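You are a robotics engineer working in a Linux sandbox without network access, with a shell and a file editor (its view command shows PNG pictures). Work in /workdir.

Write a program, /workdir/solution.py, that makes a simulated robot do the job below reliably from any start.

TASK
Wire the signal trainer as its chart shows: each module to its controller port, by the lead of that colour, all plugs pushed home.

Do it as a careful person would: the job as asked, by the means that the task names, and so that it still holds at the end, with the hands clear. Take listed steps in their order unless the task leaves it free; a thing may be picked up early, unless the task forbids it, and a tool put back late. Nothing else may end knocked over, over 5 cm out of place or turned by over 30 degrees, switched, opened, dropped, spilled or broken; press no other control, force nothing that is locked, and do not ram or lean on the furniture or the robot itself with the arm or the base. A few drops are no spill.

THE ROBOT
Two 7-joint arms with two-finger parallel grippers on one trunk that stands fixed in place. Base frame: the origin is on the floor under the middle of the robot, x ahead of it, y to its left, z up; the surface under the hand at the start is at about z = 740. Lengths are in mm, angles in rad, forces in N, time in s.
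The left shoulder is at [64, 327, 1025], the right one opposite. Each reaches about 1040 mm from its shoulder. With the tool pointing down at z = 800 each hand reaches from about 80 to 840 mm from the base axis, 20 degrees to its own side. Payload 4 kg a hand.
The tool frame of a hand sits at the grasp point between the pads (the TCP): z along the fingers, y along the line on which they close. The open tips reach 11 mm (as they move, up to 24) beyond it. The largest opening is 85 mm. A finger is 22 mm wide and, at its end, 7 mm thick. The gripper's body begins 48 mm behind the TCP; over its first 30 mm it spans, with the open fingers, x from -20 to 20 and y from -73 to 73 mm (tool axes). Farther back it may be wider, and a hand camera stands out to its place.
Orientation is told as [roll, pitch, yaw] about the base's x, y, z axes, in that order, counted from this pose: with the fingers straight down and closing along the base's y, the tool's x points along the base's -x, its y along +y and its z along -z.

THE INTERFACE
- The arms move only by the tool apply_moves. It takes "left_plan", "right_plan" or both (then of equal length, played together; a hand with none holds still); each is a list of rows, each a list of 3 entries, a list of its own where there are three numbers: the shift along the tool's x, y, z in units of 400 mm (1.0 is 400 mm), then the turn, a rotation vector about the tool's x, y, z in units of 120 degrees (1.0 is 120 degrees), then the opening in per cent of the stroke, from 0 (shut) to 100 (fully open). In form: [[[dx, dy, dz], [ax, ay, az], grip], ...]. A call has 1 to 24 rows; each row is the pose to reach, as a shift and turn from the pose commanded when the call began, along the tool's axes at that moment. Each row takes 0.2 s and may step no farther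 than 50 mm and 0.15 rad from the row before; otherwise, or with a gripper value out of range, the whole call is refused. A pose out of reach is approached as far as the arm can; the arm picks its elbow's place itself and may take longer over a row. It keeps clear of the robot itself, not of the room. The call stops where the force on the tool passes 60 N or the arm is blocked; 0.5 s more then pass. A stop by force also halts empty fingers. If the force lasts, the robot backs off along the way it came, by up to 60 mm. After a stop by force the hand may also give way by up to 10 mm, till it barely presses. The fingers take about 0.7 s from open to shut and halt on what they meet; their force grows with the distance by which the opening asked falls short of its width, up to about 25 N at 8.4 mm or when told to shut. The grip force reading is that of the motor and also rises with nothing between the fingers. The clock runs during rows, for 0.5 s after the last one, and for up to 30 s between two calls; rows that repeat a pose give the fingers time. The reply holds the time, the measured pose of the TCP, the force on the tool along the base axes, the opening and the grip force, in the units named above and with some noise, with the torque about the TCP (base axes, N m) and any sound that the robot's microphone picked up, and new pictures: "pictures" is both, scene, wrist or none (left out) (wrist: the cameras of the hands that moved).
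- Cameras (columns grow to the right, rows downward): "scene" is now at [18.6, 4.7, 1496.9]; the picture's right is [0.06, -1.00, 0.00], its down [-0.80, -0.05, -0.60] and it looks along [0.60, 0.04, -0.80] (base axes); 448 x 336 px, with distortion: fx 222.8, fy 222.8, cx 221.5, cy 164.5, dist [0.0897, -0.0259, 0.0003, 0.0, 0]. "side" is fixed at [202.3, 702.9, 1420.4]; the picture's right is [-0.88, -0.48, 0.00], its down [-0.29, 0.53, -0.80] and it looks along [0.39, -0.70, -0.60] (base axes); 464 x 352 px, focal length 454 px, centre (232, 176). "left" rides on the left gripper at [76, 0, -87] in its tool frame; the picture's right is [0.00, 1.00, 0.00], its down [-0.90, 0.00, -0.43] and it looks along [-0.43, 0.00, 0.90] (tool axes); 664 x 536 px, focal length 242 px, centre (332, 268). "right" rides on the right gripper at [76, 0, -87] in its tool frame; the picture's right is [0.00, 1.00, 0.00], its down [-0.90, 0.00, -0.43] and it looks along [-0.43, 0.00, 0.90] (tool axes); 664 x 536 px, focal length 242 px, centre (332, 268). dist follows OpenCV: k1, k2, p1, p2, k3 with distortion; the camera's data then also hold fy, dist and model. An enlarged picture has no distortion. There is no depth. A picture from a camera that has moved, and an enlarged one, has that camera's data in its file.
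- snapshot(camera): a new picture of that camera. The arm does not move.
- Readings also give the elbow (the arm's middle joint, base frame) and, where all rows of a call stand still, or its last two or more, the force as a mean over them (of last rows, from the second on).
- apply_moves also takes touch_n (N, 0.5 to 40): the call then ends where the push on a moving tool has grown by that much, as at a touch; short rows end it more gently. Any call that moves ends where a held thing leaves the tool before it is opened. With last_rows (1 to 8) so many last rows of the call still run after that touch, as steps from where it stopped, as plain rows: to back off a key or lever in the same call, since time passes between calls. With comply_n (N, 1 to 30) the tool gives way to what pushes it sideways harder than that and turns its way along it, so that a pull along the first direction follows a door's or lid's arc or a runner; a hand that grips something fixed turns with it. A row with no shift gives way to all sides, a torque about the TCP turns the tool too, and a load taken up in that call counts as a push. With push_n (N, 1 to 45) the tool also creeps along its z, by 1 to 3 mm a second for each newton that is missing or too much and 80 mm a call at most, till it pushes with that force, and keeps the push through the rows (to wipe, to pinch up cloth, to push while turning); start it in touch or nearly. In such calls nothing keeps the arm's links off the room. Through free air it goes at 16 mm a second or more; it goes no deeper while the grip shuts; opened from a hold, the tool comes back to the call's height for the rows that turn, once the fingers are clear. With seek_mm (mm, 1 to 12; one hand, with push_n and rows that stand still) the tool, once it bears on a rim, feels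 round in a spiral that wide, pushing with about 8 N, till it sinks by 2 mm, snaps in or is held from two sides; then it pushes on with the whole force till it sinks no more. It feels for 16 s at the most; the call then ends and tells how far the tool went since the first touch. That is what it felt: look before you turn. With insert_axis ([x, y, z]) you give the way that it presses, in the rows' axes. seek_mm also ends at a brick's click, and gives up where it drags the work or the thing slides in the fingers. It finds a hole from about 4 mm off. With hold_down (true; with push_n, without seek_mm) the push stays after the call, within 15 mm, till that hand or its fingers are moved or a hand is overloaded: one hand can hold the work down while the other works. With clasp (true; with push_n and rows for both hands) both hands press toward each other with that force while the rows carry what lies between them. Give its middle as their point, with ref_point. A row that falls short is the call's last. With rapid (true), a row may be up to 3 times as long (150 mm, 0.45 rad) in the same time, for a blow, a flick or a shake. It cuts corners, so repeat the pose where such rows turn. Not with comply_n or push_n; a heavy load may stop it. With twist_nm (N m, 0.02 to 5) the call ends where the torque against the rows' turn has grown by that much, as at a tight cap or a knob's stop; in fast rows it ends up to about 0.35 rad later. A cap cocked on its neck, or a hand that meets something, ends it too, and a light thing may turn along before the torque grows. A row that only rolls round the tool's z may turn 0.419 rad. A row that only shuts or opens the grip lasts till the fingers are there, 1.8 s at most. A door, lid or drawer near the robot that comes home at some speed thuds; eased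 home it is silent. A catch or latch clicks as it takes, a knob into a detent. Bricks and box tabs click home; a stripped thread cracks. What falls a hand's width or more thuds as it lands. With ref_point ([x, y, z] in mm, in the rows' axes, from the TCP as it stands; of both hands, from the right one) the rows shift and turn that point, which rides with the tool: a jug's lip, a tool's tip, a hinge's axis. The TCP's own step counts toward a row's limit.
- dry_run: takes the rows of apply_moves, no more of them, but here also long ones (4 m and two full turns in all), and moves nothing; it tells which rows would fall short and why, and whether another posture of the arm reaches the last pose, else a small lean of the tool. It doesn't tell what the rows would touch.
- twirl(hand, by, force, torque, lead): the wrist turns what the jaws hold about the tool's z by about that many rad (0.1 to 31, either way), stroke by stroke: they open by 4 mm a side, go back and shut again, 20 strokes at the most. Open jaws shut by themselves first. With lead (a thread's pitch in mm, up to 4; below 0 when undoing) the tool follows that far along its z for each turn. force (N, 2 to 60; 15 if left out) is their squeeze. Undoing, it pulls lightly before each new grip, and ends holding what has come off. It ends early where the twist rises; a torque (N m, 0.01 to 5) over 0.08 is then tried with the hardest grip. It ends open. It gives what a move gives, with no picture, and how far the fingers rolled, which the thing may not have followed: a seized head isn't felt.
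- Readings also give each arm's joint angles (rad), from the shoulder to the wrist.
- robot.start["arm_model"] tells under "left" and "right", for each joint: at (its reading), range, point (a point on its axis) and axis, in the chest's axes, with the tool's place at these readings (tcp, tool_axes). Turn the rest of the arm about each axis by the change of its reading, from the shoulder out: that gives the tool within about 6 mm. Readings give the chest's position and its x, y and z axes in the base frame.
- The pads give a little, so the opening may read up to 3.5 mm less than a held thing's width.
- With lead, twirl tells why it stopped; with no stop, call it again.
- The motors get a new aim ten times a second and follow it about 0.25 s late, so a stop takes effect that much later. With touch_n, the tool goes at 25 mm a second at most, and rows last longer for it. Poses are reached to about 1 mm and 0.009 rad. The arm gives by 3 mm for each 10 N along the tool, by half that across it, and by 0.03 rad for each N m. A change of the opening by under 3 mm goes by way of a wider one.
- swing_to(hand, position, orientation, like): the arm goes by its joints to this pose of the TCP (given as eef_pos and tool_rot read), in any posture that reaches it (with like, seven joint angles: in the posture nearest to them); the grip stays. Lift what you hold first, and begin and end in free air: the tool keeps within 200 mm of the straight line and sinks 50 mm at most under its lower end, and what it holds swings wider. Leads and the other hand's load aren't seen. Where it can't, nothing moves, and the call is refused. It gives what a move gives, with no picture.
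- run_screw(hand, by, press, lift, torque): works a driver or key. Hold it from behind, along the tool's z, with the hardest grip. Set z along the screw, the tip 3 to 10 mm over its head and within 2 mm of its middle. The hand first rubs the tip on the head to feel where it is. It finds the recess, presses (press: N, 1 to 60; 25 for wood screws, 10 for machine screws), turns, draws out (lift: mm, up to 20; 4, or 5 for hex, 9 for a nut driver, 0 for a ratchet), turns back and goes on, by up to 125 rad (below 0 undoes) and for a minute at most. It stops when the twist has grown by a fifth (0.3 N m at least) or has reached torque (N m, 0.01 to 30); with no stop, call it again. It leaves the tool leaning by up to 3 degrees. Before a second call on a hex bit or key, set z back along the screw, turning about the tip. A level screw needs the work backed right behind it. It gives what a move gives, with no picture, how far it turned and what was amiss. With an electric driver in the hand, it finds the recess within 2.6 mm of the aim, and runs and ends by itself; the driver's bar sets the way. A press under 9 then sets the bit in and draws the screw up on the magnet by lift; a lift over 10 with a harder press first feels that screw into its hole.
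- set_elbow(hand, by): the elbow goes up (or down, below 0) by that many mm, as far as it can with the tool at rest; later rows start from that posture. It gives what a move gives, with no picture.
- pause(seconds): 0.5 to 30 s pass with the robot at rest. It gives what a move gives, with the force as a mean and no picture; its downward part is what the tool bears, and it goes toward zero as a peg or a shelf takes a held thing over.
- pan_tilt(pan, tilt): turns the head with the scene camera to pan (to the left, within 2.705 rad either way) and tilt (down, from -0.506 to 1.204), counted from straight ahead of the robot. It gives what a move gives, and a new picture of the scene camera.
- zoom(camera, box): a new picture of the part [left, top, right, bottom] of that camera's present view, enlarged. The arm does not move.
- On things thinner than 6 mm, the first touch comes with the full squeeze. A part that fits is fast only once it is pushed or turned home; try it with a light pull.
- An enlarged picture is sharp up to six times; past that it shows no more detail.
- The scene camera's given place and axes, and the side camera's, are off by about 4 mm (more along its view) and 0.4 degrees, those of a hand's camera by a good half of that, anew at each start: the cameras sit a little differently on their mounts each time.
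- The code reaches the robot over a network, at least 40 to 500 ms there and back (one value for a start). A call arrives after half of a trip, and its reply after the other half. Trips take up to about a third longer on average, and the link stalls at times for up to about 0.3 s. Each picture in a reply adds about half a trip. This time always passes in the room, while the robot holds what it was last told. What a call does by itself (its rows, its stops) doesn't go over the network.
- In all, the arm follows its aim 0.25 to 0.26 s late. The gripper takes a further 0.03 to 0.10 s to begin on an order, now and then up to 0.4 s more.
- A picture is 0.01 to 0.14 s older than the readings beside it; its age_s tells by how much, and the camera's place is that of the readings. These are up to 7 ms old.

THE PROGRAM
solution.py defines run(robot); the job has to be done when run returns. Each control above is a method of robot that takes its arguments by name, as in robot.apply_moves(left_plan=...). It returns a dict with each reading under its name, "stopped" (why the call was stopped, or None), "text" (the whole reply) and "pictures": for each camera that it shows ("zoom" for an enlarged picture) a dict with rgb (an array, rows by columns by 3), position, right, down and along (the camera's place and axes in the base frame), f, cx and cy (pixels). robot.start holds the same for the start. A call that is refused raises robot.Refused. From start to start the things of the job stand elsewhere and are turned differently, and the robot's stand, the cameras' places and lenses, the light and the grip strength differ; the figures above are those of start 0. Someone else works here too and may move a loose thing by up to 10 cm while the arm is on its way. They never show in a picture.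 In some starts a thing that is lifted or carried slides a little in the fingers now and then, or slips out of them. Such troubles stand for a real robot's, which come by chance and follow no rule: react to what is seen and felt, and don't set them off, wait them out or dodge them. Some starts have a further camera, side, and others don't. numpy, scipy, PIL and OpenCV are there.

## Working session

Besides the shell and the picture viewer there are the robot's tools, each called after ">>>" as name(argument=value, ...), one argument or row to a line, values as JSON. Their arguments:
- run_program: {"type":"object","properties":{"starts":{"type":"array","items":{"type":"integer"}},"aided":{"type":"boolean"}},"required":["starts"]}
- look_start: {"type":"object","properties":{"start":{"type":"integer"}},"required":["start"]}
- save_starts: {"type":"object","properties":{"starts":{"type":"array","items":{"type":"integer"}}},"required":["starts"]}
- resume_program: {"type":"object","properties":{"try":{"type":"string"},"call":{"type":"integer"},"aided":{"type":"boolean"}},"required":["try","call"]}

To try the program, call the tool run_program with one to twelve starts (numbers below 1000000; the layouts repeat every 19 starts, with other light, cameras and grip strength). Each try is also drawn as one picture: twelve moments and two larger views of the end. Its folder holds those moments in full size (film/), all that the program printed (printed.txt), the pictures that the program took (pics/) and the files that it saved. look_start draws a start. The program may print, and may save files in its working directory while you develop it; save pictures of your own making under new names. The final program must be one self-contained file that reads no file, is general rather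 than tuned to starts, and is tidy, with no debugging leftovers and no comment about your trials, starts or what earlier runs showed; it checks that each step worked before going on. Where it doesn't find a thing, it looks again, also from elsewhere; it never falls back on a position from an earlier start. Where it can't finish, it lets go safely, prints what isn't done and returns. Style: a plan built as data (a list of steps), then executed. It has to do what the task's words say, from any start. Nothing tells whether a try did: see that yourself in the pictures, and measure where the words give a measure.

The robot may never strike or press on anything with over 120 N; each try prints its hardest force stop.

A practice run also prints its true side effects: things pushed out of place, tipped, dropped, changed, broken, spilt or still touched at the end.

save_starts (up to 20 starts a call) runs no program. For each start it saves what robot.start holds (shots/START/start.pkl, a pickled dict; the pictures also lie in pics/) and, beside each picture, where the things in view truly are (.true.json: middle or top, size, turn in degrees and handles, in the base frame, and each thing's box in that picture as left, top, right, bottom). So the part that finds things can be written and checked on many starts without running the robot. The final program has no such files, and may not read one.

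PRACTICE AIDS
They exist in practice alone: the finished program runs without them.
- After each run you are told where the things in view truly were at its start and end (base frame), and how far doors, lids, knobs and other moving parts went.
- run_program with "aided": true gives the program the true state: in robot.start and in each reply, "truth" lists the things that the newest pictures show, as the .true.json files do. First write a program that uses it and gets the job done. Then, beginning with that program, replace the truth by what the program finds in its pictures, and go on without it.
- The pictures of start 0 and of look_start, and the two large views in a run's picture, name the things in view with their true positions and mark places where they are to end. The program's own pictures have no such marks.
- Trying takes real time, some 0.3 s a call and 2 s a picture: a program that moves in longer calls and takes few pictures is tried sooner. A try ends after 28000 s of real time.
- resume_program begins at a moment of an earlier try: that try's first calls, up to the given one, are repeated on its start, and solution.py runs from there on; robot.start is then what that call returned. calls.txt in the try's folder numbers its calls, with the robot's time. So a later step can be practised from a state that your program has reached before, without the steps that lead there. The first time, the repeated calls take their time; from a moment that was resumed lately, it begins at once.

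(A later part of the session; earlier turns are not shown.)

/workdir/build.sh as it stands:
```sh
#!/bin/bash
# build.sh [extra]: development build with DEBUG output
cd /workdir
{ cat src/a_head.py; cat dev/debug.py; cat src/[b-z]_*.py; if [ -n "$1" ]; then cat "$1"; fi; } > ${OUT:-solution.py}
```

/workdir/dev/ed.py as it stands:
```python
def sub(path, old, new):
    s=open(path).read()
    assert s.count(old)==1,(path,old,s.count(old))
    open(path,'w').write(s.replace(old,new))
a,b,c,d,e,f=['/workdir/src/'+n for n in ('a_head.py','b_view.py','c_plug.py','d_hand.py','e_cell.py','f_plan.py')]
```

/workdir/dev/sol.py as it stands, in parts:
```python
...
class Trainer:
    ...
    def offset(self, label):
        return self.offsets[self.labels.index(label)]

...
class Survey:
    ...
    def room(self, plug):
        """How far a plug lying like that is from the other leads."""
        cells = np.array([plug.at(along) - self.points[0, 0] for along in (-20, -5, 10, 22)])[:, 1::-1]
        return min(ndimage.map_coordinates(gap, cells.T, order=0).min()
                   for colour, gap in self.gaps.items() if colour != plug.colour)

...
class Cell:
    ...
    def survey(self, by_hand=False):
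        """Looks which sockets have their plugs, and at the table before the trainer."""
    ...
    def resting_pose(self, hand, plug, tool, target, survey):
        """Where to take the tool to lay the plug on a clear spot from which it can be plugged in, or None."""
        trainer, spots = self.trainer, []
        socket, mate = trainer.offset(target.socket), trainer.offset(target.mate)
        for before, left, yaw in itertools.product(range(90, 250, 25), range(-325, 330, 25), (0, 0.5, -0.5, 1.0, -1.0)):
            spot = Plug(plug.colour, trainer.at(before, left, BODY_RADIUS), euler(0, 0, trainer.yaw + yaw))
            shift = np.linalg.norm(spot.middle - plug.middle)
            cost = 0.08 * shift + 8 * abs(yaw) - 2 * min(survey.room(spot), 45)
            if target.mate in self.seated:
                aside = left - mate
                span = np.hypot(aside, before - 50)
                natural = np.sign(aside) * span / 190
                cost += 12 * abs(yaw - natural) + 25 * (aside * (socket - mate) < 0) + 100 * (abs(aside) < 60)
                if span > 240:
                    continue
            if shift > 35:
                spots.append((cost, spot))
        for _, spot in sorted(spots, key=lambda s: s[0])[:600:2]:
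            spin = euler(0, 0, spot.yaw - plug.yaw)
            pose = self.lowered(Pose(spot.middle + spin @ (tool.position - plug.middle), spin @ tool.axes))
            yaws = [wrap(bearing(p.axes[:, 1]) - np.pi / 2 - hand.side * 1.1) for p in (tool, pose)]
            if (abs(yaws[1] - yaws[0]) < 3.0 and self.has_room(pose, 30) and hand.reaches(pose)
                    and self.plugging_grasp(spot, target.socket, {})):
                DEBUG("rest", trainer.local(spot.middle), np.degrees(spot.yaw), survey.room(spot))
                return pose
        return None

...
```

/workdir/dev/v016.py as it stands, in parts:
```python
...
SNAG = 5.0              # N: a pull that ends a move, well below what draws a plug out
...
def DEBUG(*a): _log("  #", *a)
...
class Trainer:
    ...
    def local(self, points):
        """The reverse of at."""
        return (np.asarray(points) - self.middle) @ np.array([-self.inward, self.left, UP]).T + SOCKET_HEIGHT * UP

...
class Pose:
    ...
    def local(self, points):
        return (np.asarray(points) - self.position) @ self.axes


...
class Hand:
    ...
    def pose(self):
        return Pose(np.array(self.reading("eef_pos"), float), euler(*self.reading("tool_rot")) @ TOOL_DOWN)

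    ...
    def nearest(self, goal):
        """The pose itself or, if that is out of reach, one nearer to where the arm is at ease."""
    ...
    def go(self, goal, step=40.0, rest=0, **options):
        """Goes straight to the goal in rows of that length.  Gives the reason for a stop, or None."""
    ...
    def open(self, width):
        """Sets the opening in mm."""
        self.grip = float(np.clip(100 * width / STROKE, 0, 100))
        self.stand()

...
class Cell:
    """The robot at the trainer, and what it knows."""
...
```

View /workdir/v/m.png

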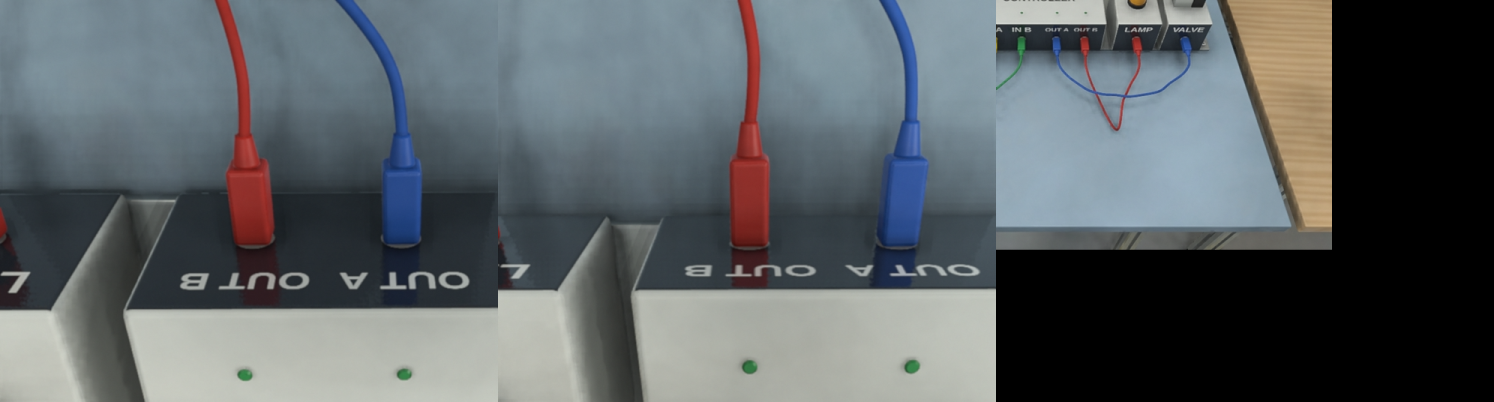

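```bash
cd /workdir; cat > dev/x_slip.py <<'EOF'
_carry = Cell.carry
def _c(self, hand, goal):
    if not hasattr(self, "n_carry"):
        self.rng = np.random.default_rng(int(abs(self.robot.start["left_eef_pos"][0]) * 10))
        self.n_carry, self.slips = 0, {int(self.rng.integers(1, 12)), int(self.rng.integers(14, 28))}
    self.n_carry += 1
    if self.n_carry in self.slips:
        here = hand.pose
        hand.go(Pose(here.position + self.rng.uniform(0.2, 1) * (hand.nearest(goal).position - here.position), here.axes), 15, touch_n=SNAG)
        print("let slip at", self.trainer.local(hand.pose.position).round())
        DEBUG("SLIP", self.trainer.local(hand.pose.position).round())
        hand.open(24)
        hand.open(0)
    _carry(self, hand, goal)
Cell.carry = _c
EOF
./build.sh dev/x_slip.py
```

```text
(no output)
```

>>> run_program(
  starts=[0,3,5,7,10,13,15,17],
  aided=true,
)

```text
start 0: the program ran to its end; ended at 1291 s after 577 calls; force stops 0; side effects: none; picture: runs/017_start0/film.png
truly, at the start (base frame, mm): blue lead middle [419.0, 191.0, 743.0]; blue plug middle [511.0, 250.0, 746.0], turned -81.0 degrees; blue plug middle [525.0, 161.0, 746.0], turned -81.0 degrees; green lead middle [470.0, 5.0, 746.0]; green plug middle [535.0, 78.0, 747.0], turned -76.0 degrees; green plug middle [592.0, -2.0, 746.0], turned -74.0 degrees; red lead middle [464.0, 7.0, 743.0]; red plug middle [569.0, 41.0, 746.0], turned -97.0 degrees; red plug middle [558.0, -48.0, 746.0], turned -96.0 degrees; yellow lead middle [454.0, -194.0, 743.0]; yellow plug middle [545.0, -134.0, 746.0], turned -81.0 degrees; yellow plug middle [560.0, -223.0, 746.0], turned -81.0 degrees
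truly, at the end (base frame, mm): blue lead middle [564.0, -85.0, 773.0]; blue plug middle [638.0, -200.0, 785.0], turned 90.0 degrees; blue plug middle [638.0, 38.0, 785.0], turned -89.0 degrees; green lead middle [562.0, 223.0, 771.0]; green plug middle [638.0, 340.0, 785.0], turned 90.0 degrees; green plug middle [638.0, 102.0, 785.0], turned -88.0 degrees; red lead middle [541.0, -60.0, 765.0]; red plug middle [638.0, -14.0, 785.0], turned -90.0 degrees; red plug middle [638.0, -110.0, 785.0], turned -90.0 degrees; yellow lead middle [541.0, 200.0, 765.0]; yellow plug middle [638.0, 250.0, 785.0], turned -90.0 degrees; yellow plug middle [637.0, 154.0, 785.0], turned -90.0 degrees; folded orange t-shirt middle [573.0, 678.0, 769.0], turned -89.0 degrees; folded orange t-shirt middle [580.0, 681.0, 749.0], turned -91.0 degrees; turret middle [650.0, -600.0, 775.0], turned -90.0 degrees
let slip at [115. 167. 429.]
trouble, connect the green lead at BUTTON and IN B: the lead has slipped out of the fingers
let slip at [101. 159. 123.]
trouble, connect the yellow lead at SENSOR and IN A: the lead has slipped out of the fingers
all leads are connected and all plugs are home

start 3: the program ran to its end; ended at 1565 s after 655 calls; force stops 0; side effects: none; picture: runs/017_start3/film.png
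truly, at the start (base frame, mm): blue lead middle [320.0, 304.0, 743.0]; blue plug middle [395.0, 384.0, 746.0], turned -68.0 degrees; blue plug middle [429.0, 300.0, 746.0], turned -68.0 degrees; green lead middle [302.0, 184.0, 743.0]; green plug middle [412.0, 189.0, 746.0], turned -112.0 degrees; green plug middle [379.0, 105.0, 746.0], turned -112.0 degrees; red lead middle [270.0, -95.0, 744.0]; red plug middle [329.0, -3.0, 746.0], turned -55.0 degrees; red plug middle [379.0, -77.0, 747.0], turned -58.0 degrees; yellow lead middle [362.0, -102.0, 743.0]; yellow plug middle [463.0, -57.0, 746.0], turned -91.0 degrees; yellow plug middle [462.0, -148.0, 746.0], turned -89.0 degrees
truly, at the end (base frame, mm): blue lead middle [447.0, -89.0, 773.0]; blue plug middle [488.0, -199.0, 785.0], turned -92.0 degrees; blue plug middle [488.0, 38.0, 785.0], turned -88.0 degrees; green lead middle [411.0, 223.0, 766.0]; green plug middle [488.0, 340.0, 785.0], turned -90.0 degrees; green plug middle [488.0, 102.0, 785.0], turned -91.0 degrees; red lead middle [390.0, -62.0, 766.0]; red plug middle [488.0, -14.0, 785.0], turned -90.0 degrees; red plug middle [488.0, -110.0, 785.0], turned -90.0 degrees; yellow lead middle [460.0, 161.0, 772.0]; yellow plug middle [488.0, 154.0, 785.0], turned -90.0 degrees; yellow plug middle [488.0, 250.0, 785.0], turned -90.0 degrees; folded orange t-shirt middle [423.0, 678.0, 769.0], turned -89.0 degrees; turret middle [500.0, -600.0, 775.0], turned -90.0 degrees; folded orange t-shirt middle [430.0, 681.0, 749.0], turned -91.0 degrees; elbow housing middle [600.0, -597.0, 785.0], turned -90.0 degrees
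let slip at [ 99. 240. 427.]
trouble, connect the blue lead at VALVE and OUT A: the lead has slipped out of the fingers
let slip at [172. -71.  63.]
trouble, connect the red lead at LAMP and OUT B: the lead has slipped out of the fingers
trouble, connect the yellow lead at SENSOR and IN A: the plug did not snap in
all leads are connected and all plugs are home

start 5: the program ran to its end; ended at 1203 s after 555 calls; force stops 0; side effects: none; picture: runs/017_start5/film.png
truly, at the start (base frame, mm): blue lead middle [342.0, 272.0, 743.0]; blue plug middle [408.0, 359.0, 746.0], turned -61.0 degrees; blue plug middle [451.0, 281.0, 746.0], turned -61.0 degrees; green lead middle [323.0, 128.0, 743.0]; green plug middle [419.0, 182.0, 746.0], turned -85.0 degrees; green plug middle [427.0, 92.0, 746.0], turned -85.0 degrees; red lead middle [256.0, 34.0, 743.0]; red plug middle [365.0, 47.0, 746.0], turned -108.0 degrees; red plug middle [338.0, -39.0, 746.0], turned -108.0 degrees; yellow lead middle [343.0, -229.0, 743.0]; yellow plug middle [445.0, -188.0, 746.0], turned -92.0 degrees; yellow plug middle [442.0, -278.0, 746.0], turned -92.0 degrees; folded orange t-shirt middle [424.0, 678.0, 769.0], turned -89.0 degrees
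truly, at the end (base frame, mm): blue lead middle [411.0, -78.0, 780.0]; blue plug middle [488.0, -200.0, 785.0], turned -91.0 degrees; blue plug middle [488.0, 38.0, 784.0], turned 90.0 degrees; green lead middle [411.0, 221.0, 766.0]; green plug middle [488.0, 340.0, 785.0], turned -90.0 degrees; green plug middle [488.0, 102.0, 785.0], turned -90.0 degrees; red lead middle [391.0, -63.0, 764.0]; red plug middle [488.0, -14.0, 785.0], turned -90.0 degrees; red plug middle [488.0, -110.0, 785.0], turned -90.0 degrees; yellow lead middle [391.0, 202.0, 763.0]; yellow plug middle [488.0, 250.0, 785.0], turned -90.0 degrees; yellow plug middle [488.0, 154.0, 785.0], turned -90.0 degrees; folded orange t-shirt middle [424.0, 678.0, 769.0], turned -89.0 degrees; turret middle [500.0, -600.0, 775.0], turned -90.0 degrees; folded orange t-shirt middle [431.0, 681.0, 749.0], turned -91.0 degrees; elbow housing middle [600.0, -597.0, 785.0], turned -90.0 degrees
let slip at [128.  80. 428.]
trouble, connect the blue lead at VALVE and OUT A: the lead has slipped out of the fingers
let slip at [122.  20. 370.]
trouble, connect the yellow lead at SENSOR and IN A: the lead has slipped out of the fingers
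all leads are connected and all plugs are home

start 7: the program ran to its end; ended at 1694 s after 772 calls; force stops 0; side effects: none; picture: runs/017_start7/film.png
truly, at the start (base frame, mm): blue lead middle [407.0, 256.0, 743.0]; blue plug middle [515.0, 236.0, 746.0], turned -125.0 degrees; blue plug middle [463.0, 162.0, 746.0], turned -125.0 degrees; green lead middle [413.0, 7.0, 743.0]; green plug middle [506.0, 54.0, 746.0], turned -81.0 degrees; green plug middle [520.0, -35.0, 746.0], turned -81.0 degrees; red lead middle [349.0, -125.0, 743.0]; red plug middle [422.0, -43.0, 746.0], turned -66.0 degrees; red plug middle [459.0, -125.0, 746.0], turned -66.0 degrees; yellow lead middle [328.0, -238.0, 743.0]; yellow plug middle [426.0, -189.0, 746.0], turned -88.0 degrees; yellow plug middle [430.0, -279.0, 746.0], turned -88.0 degrees
truly, at the end (base frame, mm): blue lead middle [509.0, -180.0, 772.0]; blue plug middle [588.0, -62.0, 785.0], turned -90.0 degrees; blue plug middle [588.0, -300.0, 785.0], turned -91.0 degrees; green lead middle [512.0, 124.0, 765.0]; green plug middle [587.0, 240.0, 785.0], turned -89.0 degrees; green plug middle [588.0, 2.0, 785.0], turned -90.0 degrees; red lead middle [491.0, -162.0, 763.0]; red plug middle [588.0, -114.0, 785.0], turned -90.0 degrees; red plug middle [588.0, -210.0, 785.0], turned -90.0 degrees; yellow lead middle [492.0, 104.0, 771.0]; yellow plug middle [588.0, 54.0, 785.0], turned -90.0 degrees; yellow plug middle [588.0, 150.0, 785.0], turned 90.0 degrees; folded orange t-shirt middle [524.0, 578.0, 769.0], turned -89.0 degrees; folded orange t-shirt middle [531.0, 581.0, 749.0], turned -91.0 degrees; turret middle [600.0, -700.0, 775.0], turned -90.0 degrees
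let slip at [188. -79. 242.]
trouble, connect the blue lead at VALVE and OUT A: the lead has slipped out of the fingers
let slip at [196. -77.  99.]
trouble, connect the blue lead at VALVE and OUT A: the lead has slipped out of the fingers
all leads are connected and all plugs are home

start 10: the program ran to its end; ended at 1061 s after 519 calls; force stops 0; side effects: none; picture: runs/017_start10/film.png
truly, at the start (base frame, mm): blue lead middle [354.0, 353.0, 743.0]; blue plug middle [453.0, 400.0, 746.0], turned -88.0 degrees; blue plug middle [456.0, 310.0, 746.0], turned -88.0 degrees; green lead middle [386.0, 103.0, 743.0]; green plug middle [471.0, 173.0, 746.0], turned -75.0 degrees; green plug middle [495.0, 86.0, 746.0], turned -75.0 degrees; red lead middle [381.0, -56.0, 743.0]; red plug middle [475.0, 2.0, 746.0], turned -82.0 degrees; red plug middle [487.0, -87.0, 746.0], turned -82.0 degrees; yellow lead middle [415.0, -154.0, 743.0]; yellow plug middle [523.0, -137.0, 746.0], turned -105.0 degrees; yellow plug middle [500.0, -224.0, 746.0], turned -105.0 degrees
truly, at the end (base frame, mm): blue lead middle [509.0, -81.0, 784.0]; blue plug middle [588.0, -200.0, 785.0], turned 90.0 degrees; blue plug middle [588.0, 38.0, 785.0], turned 91.0 degrees; green lead middle [511.0, 222.0, 766.0]; green plug middle [588.0, 340.0, 785.0], turned -90.0 degrees; green plug middle [588.0, 102.0, 785.0], turned -91.0 degrees; red lead middle [491.0, -62.0, 764.0]; red plug middle [588.0, -14.0, 785.0], turned -90.0 degrees; red plug middle [588.0, -110.0, 785.0], turned -90.0 degrees; yellow lead middle [492.0, 197.0, 772.0]; yellow plug middle [588.0, 154.0, 785.0], turned 90.0 degrees; yellow plug middle [588.0, 250.0, 785.0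], turned -90.0 degrees; folded orange t-shirt middle [523.0, 678.0, 769.0], turned -89.0 degrees; folded orange t-shirt middle [530.0, 681.0, 749.0], turned -91.0 degrees; turret middle [600.0, -600.0, 775.0], turned -90.0 degrees; dial ring middle [600.0, -700.0, 745.0], turned -90.0 degrees
let slip at [  89. -205.  174.]
trouble, connect the yellow lead at SENSOR and IN A: the lead has slipped out of the fingers
let slip at [106. -59. 122.]
trouble, connect the blue lead at VALVE and OUT A: the lead has slipped out of the fingers
all leads are connected and all plugs are home

start 13: the program ran to its end; ended at 1036 s after 513 calls; force stops 0; side effects: none; picture: runs/017_start13/film.png
truly, at the start (base frame, mm): blue lead middle [437.0, 273.0, 743.0]; blue plug middle [516.0, 349.0, 746.0], turned -70.0 degrees; blue plug middle [546.0, 265.0, 746.0], turned -70.0 degrees; green lead middle [376.0, 31.0, 743.0]; green plug middle [473.0, 81.0, 746.0], turned -87.0 degrees; green plug middle [478.0, -9.0, 746.0], turned -87.0 degrees; red lead middle [339.0, -4.0, 744.0]; red plug middle [441.0, 38.0, 746.0], turned -92.0 degrees; red plug middle [438.0, -52.0, 746.0], turned -92.0 degrees; yellow lead middle [407.0, -99.0, 743.0]; yellow plug middle [519.0, -115.0, 746.0], turned -126.0 degrees; yellow plug middle [466.0, -188.0, 746.0], turned -126.0 degrees; folded orange t-shirt middle [523.0, 678.0, 769.0], turned -89.0 degrees
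truly, at the end (base frame, mm): blue lead middle [510.0, -80.0, 773.0]; blue plug middle [588.0, 38.0, 785.0], turned -90.0 degrees; blue plug middle [588.0, -200.0, 785.0], turned -90.0 degrees; green lead middle [513.0, 222.0, 763.0]; green plug middle [588.0, 340.0, 785.0], turned -89.0 degrees; green plug middle [588.0, 102.0, 785.0], turned -90.0 degrees; red lead middle [491.0, -61.0, 763.0]; red plug middle [588.0, -14.0, 785.0], turned -90.0 degrees; red plug middle [588.0, -110.0, 785.0], turned -89.0 degrees; yellow lead middle [494.0, 202.0, 772.0]; yellow plug middle [588.0, 154.0, 785.0], turned 91.0 degrees; yellow plug middle [588.0, 250.0, 785.0], turned -90.0 degrees; folded orange t-shirt middle [523.0, 678.0, 769.0], turned -89.0 degrees; folded orange t-shirt middle [530.0, 681.0, 749.0], turned -91.0 degrees; turret middle [600.0, -600.0, 775.0], turned -90.0 degrees; dial ring middle [600.0, -700.0, 745.0], turned -90.0 degrees
let slip at [169. -31.  52.]
trouble, connect the red lead at LAMP and OUT B: the lead has slipped out of the fingers
let slip at [160.  47.  89.]
trouble, connect the yellow lead at SENSOR and IN A: the lead has slipped out of the fingers
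all leads are connected and all plugs are home

start 15: the program ran to its end; ended at 1437 s after 610 calls; force stops 0; side effects: none; picture: runs/017_start15/film.png
truly, at the start (base frame, mm): blue lead middle [315.0, 277.0, 743.0]; blue plug middle [394.0, 353.0, 746.0], turned -70.0 degrees; blue plug middle [425.0, 269.0, 746.0], turned -70.0 degrees; green lead middle [357.0, 51.0, 743.0]; green plug middle [419.0, 142.0, 746.0], turned -58.0 degrees; green plug middle [466.0, 65.0, 746.0], turned -58.0 degrees; red lead middle [384.0, -68.0, 743.0]; red plug middle [481.0, -27.0, 746.0], turned -86.0 degrees; red plug middle [487.0, -117.0, 746.0], turned -86.0 degrees; yellow lead middle [229.0, -91.0, 741.0]; yellow plug middle [335.0, -62.0, 747.0], turned -99.0 degrees; yellow plug middle [321.0, -152.0, 746.0], turned -99.0 degrees
truly, at the end (base frame, mm): blue lead middle [462.0, -136.0, 774.0]; blue plug middle [538.0, -250.0, 785.0], turned 89.0 degrees; blue plug middle [538.0, -12.0, 785.0], turned -89.0 degrees; green lead middle [462.0, 171.0, 765.0]; green plug middle [538.0, 290.0, 785.0], turned -90.0 degrees; green plug middle [538.0, 52.0, 785.0], turned -90.0 degrees; red lead middle [446.0, -126.0, 771.0]; red plug middle [538.0, -64.0, 785.0], turned -90.0 degrees; red plug middle [538.0, -160.0, 785.0], turned 90.0 degrees; yellow lead middle [445.0, 153.0, 773.0]; yellow plug middle [538.0, 104.0, 785.0], turned -90.0 degrees; yellow plug middle [538.0, 200.0, 785.0], turned 89.0 degrees; folded orange t-shirt middle [474.0, 628.0, 769.0], turned -89.0 degrees; folded orange t-shirt middle [481.0, 631.0, 749.0], turned -91.0 degrees; turret middle [550.0, -650.0, 775.0], turned -90.0 degrees; elbow housing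 middle [650.0, -647.0, 785.0], turned -90.0 degrees
let slip at [138. 124.  60.]
trouble, connect the green lead at BUTTON and IN B: the lead has slipped out of the fingers
let slip at [ 106. -112.  125.]
trouble, connect the red lead at LAMP and OUT B: the lead has slipped out of the fingers
all leads are connected and all plugs are home

start 17: the program ran to its end; ended at 1175 s after 513 calls; force stops 0; side effects: none; picture: runs/017_start17/film.png
truly, at the start (base frame, mm): blue lead middle [258.0, 114.0, 743.0]; blue plug middle [364.0, 141.0, 746.0], turned -100.0 degrees; blue plug middle [349.0, 52.0, 746.0], turned -100.0 degrees; green lead middle [241.0, -19.0, 743.0]; green plug middle [351.0, -14.0, 746.0], turned -112.0 degrees; green plug middle [318.0, -97.0, 746.0], turned -112.0 degrees; red lead middle [324.0, -63.0, 744.0]; red plug middle [437.0, -69.0, 746.0], turned -122.0 degrees; red plug middle [389.0, -146.0, 746.0], turned -122.0 degrees; yellow lead middle [337.0, -263.0, 743.0]; yellow plug middle [445.0, -243.0, 746.0], turned -104.0 degrees; yellow plug middle [424.0, -330.0, 746.0], turned -104.0 degrees
truly, at the end (base frame, mm): blue lead middle [409.0, -181.0, 773.0]; blue plug middle [488.0, -62.0, 785.0], turned -90.0 degrees; blue plug middle [488.0, -300.0, 785.0], turned -91.0 degrees; green lead middle [414.0, 126.0, 772.0]; green plug middle [488.0, 2.0, 785.0], turned -90.0 degrees; green plug middle [488.0, 240.0, 785.0], turned 90.0 degrees; red lead middle [392.0, -170.0, 763.0]; red plug middle [488.0, -114.0, 785.0], turned -90.0 degrees; red plug middle [488.0, -210.0, 785.0], turned -90.0 degrees; yellow lead middle [391.0, 101.0, 764.0]; yellow plug middle [488.0, 150.0, 785.0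], turned -90.0 degrees; yellow plug middle [488.0, 54.0, 785.0], turned -90.0 degrees; folded orange t-shirt middle [423.0, 578.0, 769.0], turned -89.0 degrees; folded orange t-shirt middle [430.0, 581.0, 749.0], turned -91.0 degrees; turret middle [500.0, -700.0, 775.0], turned -90.0 degrees; elbow housing middle [600.0, -697.0, 785.0], turned -90.0 degrees
let slip at [ 108. -133.  110.]
trouble, connect the red lead at LAMP and OUT B: the lead has slipped out of the fingers
let slip at [115.  84. 343.]
trouble, connect the blue lead at VALVE and OUT A: the lead has slipped out of the fingers
all leads are connected and all plugs are home
```

```bash
cd /workdir; grep -E "=====|TROUBLE|set aside|SLIP|# rest|# survey|# target|hooked" runs/017_start7/log.txt | grep -v "check the" | sed -E "s/connect the//; s/lead at.* ([0-9.]+)$/\1/; s/Target\(colour=//" | cut -c1-150 | sed -n '1,200p' | awk '/===== +blue/{p=1} /===== +(red|green|yellow)/{p=0} p' | head -70; for s in runs/017_*; do echo -n "$(grep -c 'set aside' $s/log.txt) "; done
```

```text
  # =====  blue 278.6
  # survey {'yellow': [(172, -249, 0), (175, -159, 0)], 'green': [(92, 84, 6), (78, -4, 6)], 'blue': [(136, 193, -36), (84, 268, -36)]} seated 2
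  # target 'blue', socket='VALVE', mate='OUT A') [137.75 194.96   7.06]
  # SLIP [188. -79. 242.]
  # TROUBLE the lead has slipped out of the fingers 
  # =====  blue 378.3
  # survey {'yellow': [(172, -249, 0), (174, -159, 0)], 'green': [(92, 84, 6), (78, -4, 6)], 'blue': [(223, -62, 24), (218, -95, 60)]} seated 2
  # rest [215.   -50.     6.35] 0.1225296214784529 50.039984012787215
  # set aside right 12.7 24.7 [ -8.23 -12.26  20.6 ]
  # =====  blue 460.1
  # survey {'yellow': [(170, -249, 0), (174, -159, 0)], 'green': [(92, 84, 6), (77, -4, 6)], 'blue': [(210, -49, 0), (237, -46, 150)]} seated 2
  # rest [240.   -75.     6.35] 0.1225296214784529 66.85057965343307
  # set aside right 12.7 24.7 [ 8.95  3.67 25.5 ]
  # =====  blue 571.0
  # survey {'yellow': [(171, -249, 0), (174, -160, 0)], 'green': [(92, 84, 6), (77, -4, 6)], 'blue': [(221, -53, -24), (241, -75, 0)]} seated 2
  # rest [ 240.   -100.      6.35] 0.1225296214784529 55.154328932550705
  # set aside right 3.6 15.6 [-32.21  16.21  18.35]
  # =====  blue 651.7
  # survey {'yellow': [(170, -249, 0), (174, -159, 0)], 'green': [(92, 84, 6), (77, -4, 6)], 'blue': [(239, -69, 42), (234, -99, -12)]} seated 2
  # rest [240.   -50.     6.35] 0.1225296214784529 51.35172830587107
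  # set aside right 12.7 19.7 [ 5.86  0.07 24.86]
  # =====  blue 729.0
  # survey {'yellow': [(171, -249, 0), (174, -159, 0)], 'green': [(92, 84, 6), (78, -4, 6)], 'blue': [(236, -74, 30), (238, -46, 0)]} seated 2
  # target 'blue', socket='VALVE', mate='OUT A') [237.24 -74.94   7.36]
  # =====  blue 849.4
  # survey {'yellow': [(171, -249, 0), (173, -160, 0)], 'green': [(92, 84, 6), (77, -4, 6)], 'blue': [(192, -69, 84)]} seated 3
  # target 'blue', socket='OUT A', mate='VALVE') [195.28 -69.02   7.25]
  # SLIP [196. -77.  99.]
  # TROUBLE the lead has slipped out of the fingers 
  # =====  blue 1499.9
  # survey {'blue': [(138, -51, 66)]} seated 7
  # target 'blue', socket='OUT A', mate='VALVE') [141.89 -50.91   7.72]
  # survey {} seated 8
2 0 0 2 0 3 1 5 
```

```bash
cd /workdir; for s in 17 13 3; do echo start $s; grep -E "=====|TROUBLE|set aside|SLIP|# rest|# survey" runs/017_start$s/log.txt | grep -v "check the" | sed -E "s/connect the//; s/lead at.* ([0-9.]+)$/\1/; s/Target\(colour=//" | cut -c1-170 | grep -B3 "set aside" | grep -v "^--" | head -24; done; grep -B22 "TROUBLE the plug did not" runs/017_start3/log.txt | cut -c1-170
```

```text
start 17
start 13
start 3
  # =====  yellow 849.2
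  # survey {'yellow': [(32, -217, 0), (35, -127, 0)]} seated 6
  # rest [115.   -25.     6.35] 0.057558623857709386 58.077534382926416
  # set aside left 3.6 15.6 [-39.35   0.    20.06]
  # =====  yellow 1225.9
  # survey {'yellow': [(66, 158, 120)]} seated 7
  # rest [140.   250.     6.35] 57.35333813694003 49.39635614091387
  # set aside left 12.7 24.7 [ 0.63  3.09 20.06]
  # =====  yellow 1296.7
  # survey {'yellow': [(127, 192, 138)]} seated 7
  # rest [165.   225.     6.35] 57.35333813694003 60.207972893961475
  # set aside left 12.7 24.7 [-4.25  6.58 18.35]
  # saved 11 {'red': 189, 'yellow': 257, 'green': 0, 'blue': 208}
  # grasp left 1.0 24.0 -4 0.2
  # target Target(colour='yellow', socket='IN A', mate='SENSOR') [105.44 -46.19   8.08]
  # shutting [ 0.77  0.25 -0.35] 967.9
  # gripped 15.6 [ 0.67  0.15 -0.35] [ 0.07 -0.06 -0.03] 970.4
  # landing [165.   243.97 386.35]
  # fit [465.69 152.85 785.81] [38.3  2.4  1.4] 0.54
  # ring score 0.9431376
  # held [-3.36 -0.   19.33] [-8.04 -0.51 20.16] tip shift [-4.18  0.75  2.78] 0.54 ring [-0.    0.15  0.47]
  # truth err [ 1.68 -0.06 -2.33] [-3.06  0.36 -2.33] yaw -21.4 tilt 72 -4.0
  # aim [-2.54  0.38 -0.66]
  # pushed [-2.54  0.38 -0.66] [0.4 0.6 0. ] []
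  # pushed [ 3.16  0.38 -0.76] [-3.49 -0.05  0.11] []
  # pushed [ 3.56  0.58 -0.56] [-14.45   0.95   5.14] []
    ### 1053.0 apply_moves ['the left tool went since the first touch: [4.5, 1.5, 4.9]', 'stopped in row 3 (left hand): it sank and bears again, or is held from two sides
  # sought [8.26 1.98 4.64] [-8.87 -0.37 -0.43] []
  # pushed [8.26 1.98 4.64] [-8.87 -0.37 -0.43] []
  # pushed [8.56 1.98 5.04] [-11.24   0.33   3.73] []
  # pushed [9.06 1.98 5.04] [-21.25   0.8    7.4 ] []
    ### 1071.8 apply_moves ['stopped in row 5 (left hand): the held thing left the tool; the commanded pose is now the measured one']
  # eased [8.56 2.58 4.84] [-0.19 -0.54  0.29] []
  # failed the plug did not snap in 0.9
  # TROUBLE the plug did not snap in 
```

```bash
cd /workdir; ./py - <<'EOF'
from ed import *
sub(e,'''        socket, mate = trainer.offset(target.socket), trainer.offset(target.mate)
        for before, left, yaw in itertools.product(range(90, 250, 25)''','''        socket, mate = trainer.offset(target.socket), trainer.offset(target.mate)
        twins = [other for other in survey.loose[plug.colour] if np.linalg.norm(other.middle - plug.middle) > 10]
        for before, left, yaw in itertools.product(range(90, 250, 25)''')
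sub(e,'''            cost = 0.08 * shift + 8 * abs(yaw) - 2 * min(survey.room(spot), 45)
''','''            room = min(45, survey.room(spot), *(np.linalg.norm(spot.middle - twin.middle) - 35 for twin in twins))
            cost = 0.08 * shift + 8 * abs(yaw) - 2 * room
''')
EOF
./py dev/release.py solution.py; cp solution.py dev/rel018.py; OUT=dev/sol.py ./build.sh; timeout 500 ./py dev/t10.py 2>&1 | grep -c Traceback; rm -f log.txt; sed -n 1,70p solution.py | head -48; grep -n "^# ---\|^class \|^def " solution.py | wc -l; sed -n '/^# -* the plan/,$p' solution.py; grep -n "#" solution.py | grep -v "# ---" | cut -c1-150
```

```text
unused run
unused connect
unused check
1439 lines
0
"""Wire the signal trainer as its chart shows.

The head camera finds the sockets and reads their labels and the chart; the hand cameras then place the sockets
exactly.  From that a plan is built, a step to connect each lead and a step to check each plug, and executed.
For every plug the robot looks at the leads anew, measures the plug with a hand camera, grips it, looks at it in
the fingers and pushes it in till it snaps and bears.  A plug that can't be plugged in from where it lies is first
laid on a clear spot.  Lengths are in mm, angles in rad, forces in N.
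"""
import itertools
from dataclasses import dataclass

import cv2
import numpy as np
from scipy import ndimage
from scipy.optimize import least_squares, linear_sum_assignment, lsq_linear
from scipy.spatial.transform import Rotation

UP = np.array([0.0, 0.0, 1.0])
SIDES = {"left": 1, "right": -1}
MODULES = ("BUTTON", "SENSOR", "LAMP", "VALVE")
PORTS = ("IN A", "IN B", "OUT A", "OUT B")
# Hue range in degrees and least saturation of each lead.
COLOURS = {"red": (-14, 11, 0.42), "yellow": (44, 72, 0.45), "green": (105, 162, 0.34), "blue": (212, 236, 0.46)}

TABLE_Z = 740.0         # roughly; the sockets' measured height refines it
TABLE_DEPTH = 330.0     # before the trainer
SOCKET_HEIGHT = 45.0    # over the table
RING_RADIUS, HOLE_RADIUS = 7.5, 2.8
# A plug along its axis, from the middle of its square body toward the pin.
BODY_HALF, BODY_RADIUS, BODY_ROUNDING = 14.0, 6.35, 1.9
PIN_TIP, PIN_LENGTH, BOOT_END = 28.0, 14.0, -24.5
BOOT_RADII, CABLE_RADIUS = (4.65, 2.55), 1.8
LEAD_SPAN = 290.0       # how far one plug may be taken from the other without dragging it
HELD_PITCH = 0.035      # by so much the outline of a plug between the pads seems to point up
SNAG = 5.0              # N: a pull that ends a move, well below what draws a plug out

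ROUNDS, GOES = 4, {"connect": 7, "check": 2}    # how often the plan, and a step in one round, is gone at


class Trouble(Exception):
    """A step did not work out."""


class Stuck(Trouble):
    """A step can't work out as things lie now."""


def unit(v):
55
# ---------------------------------------------------------------- the plan

@dataclass(frozen=True)
class Step:
    """action is "connect" (the lead of that colour into both sockets) or "check" (its plug is home in one)."""
    action: str
    colour: str
    sockets: tuple

    def __str__(self):
        return f"{self.action} the {self.colour} lead at {' and '.join(self.sockets)}"

    def done(self, cell):
        return all(label in cell.seated and (self.action == "connect" or label in cell.checked)
                   for label in self.sockets)

    def ready(self, cell):
        return self.action == "connect" or all(label in cell.seated for label in self.sockets)


def build_plan(chart, trainer, survey):
    """Connects the leads, first those that lie on top and near their sockets; then checks each plug."""
    def distance(step):
        lies = np.mean([trainer.local(plug.middle)[1] for plug in survey.loose[step.colour]] or [0])
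        return abs(np.mean([trainer.offset(label) for label in step.sockets]) - lies)

    waiting = sorted((Step("connect", colour, (module, port)) for module, colour, port in chart), key=distance)
    connects = []
    while waiting:
        on_top = [step for step in waiting if not survey.lying_on(step.colour) & {other.colour for other in waiting}]
        connects.append((on_top or waiting)[0])
        waiting.remove(connects[-1])
    checks = [Step("check", step.colour, (label,)) for step in connects for label in step.sockets]
    return connects + sorted(checks, key=lambda step: trainer.offset(step.sockets[0]))


def execute(cell, plan):
    """Goes through the plan in rounds.  A step that does not work out in one round is taken up in the next."""
    for _ in range(ROUNDS):
        for step in plan:
            for _ in range(GOES[step.action]):
                if step.done(cell) or not step.ready(cell):
                    break
                try:
                    getattr(cell, step.action)(step.colour, step.sockets)
                except (Trouble, cell.robot.Refused, ValueError, IndexError, cv2.error) as trouble:
                    print(f"trouble, {step}: {str(trouble).split(';')[0]}")
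                    if isinstance(trouble, Stuck):
                        break
        cell.survey()
        if all(step.done(cell) for step in plan):
            break
        cell.start_afresh()


def run(robot):
    cell, plan = Cell(robot), None
    try:
        cell.find_trainer_and_chart()
        cell.measure_trainer()
        plan = build_plan(cell.chart, cell.trainer, cell.survey())
        execute(cell, plan)
    except (Trouble, robot.Refused) as trouble:
        print(f"stopped: {trouble}")
    undone = ["the wiring"] if plan is None else [str(step) for step in plan if not step.done(cell)]
    print("not done: " + "; ".join(undone) if undone else "all leads are connected and all plugs are home")
22:# Hue range in degrees and least saturation of each lead.
25:TABLE_Z = 740.0         # roughly; the sockets' measured height refines it
26:TABLE_DEPTH = 330.0     # before the trainer
27:SOCKET_HEIGHT = 45.0    # over the table
29:# A plug along its axis, from the middle of its square body toward the pin.
33:LEAD_SPAN = 290.0       # how far one plug may be taken from the other without dragging it
34:HELD_PITCH = 0.035      # by so much the outline of a plug between the pads seems to point up
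35:SNAG = 5.0              # N: a pull that ends a move, well below what draws a plug out
37:ROUNDS, GOES = 4, {"connect": 7, "check": 2}    # how often the plan, and a step in one round, is gone at
552:            if len(sockets) == 2:       # all inside the loop of a connected lead counts as taken
587:FINGER_REACH, FINGER_HALF, FINGER_THICK = 24.0, 11.0, 7.5   # of nearly shut fingers, from the TCP
588:# Joints: the posture aimed at (elbow up and out) and the room kept to.  Both arms count them alike.
653:        self.faults = 0         # failed grips in a row
869:        self.seated = {}        # the colour of the plug in each socket
870:        self.checked = set()    # sockets whose plug was seen to be home since a lead was last moved
871:        self.misses = []        # where the fingers failed to get hold since then
872:        self.unseen = False     # whether the last close looks found no plug
```

```bash
cd /workdir; sed -i 's/# where the fingers failed to get hold since then/# where the fingers failed to get hold since the last good grip/' src/e_cell.py; ./py dev/release.py solution.py >/dev/null; cp solution.py dev/rel018.py; python3 -c "
print([(s,s%19) for s in (57,58,59,60,61,62,63,64,65,66,67,68)])"
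```

```text
[(57, 0), (58, 1), (59, 2), (60, 3), (61, 4), (62, 5), (63, 6), (64, 7), (65, 8), (66, 9), (67, 10), (68, 11)]
```

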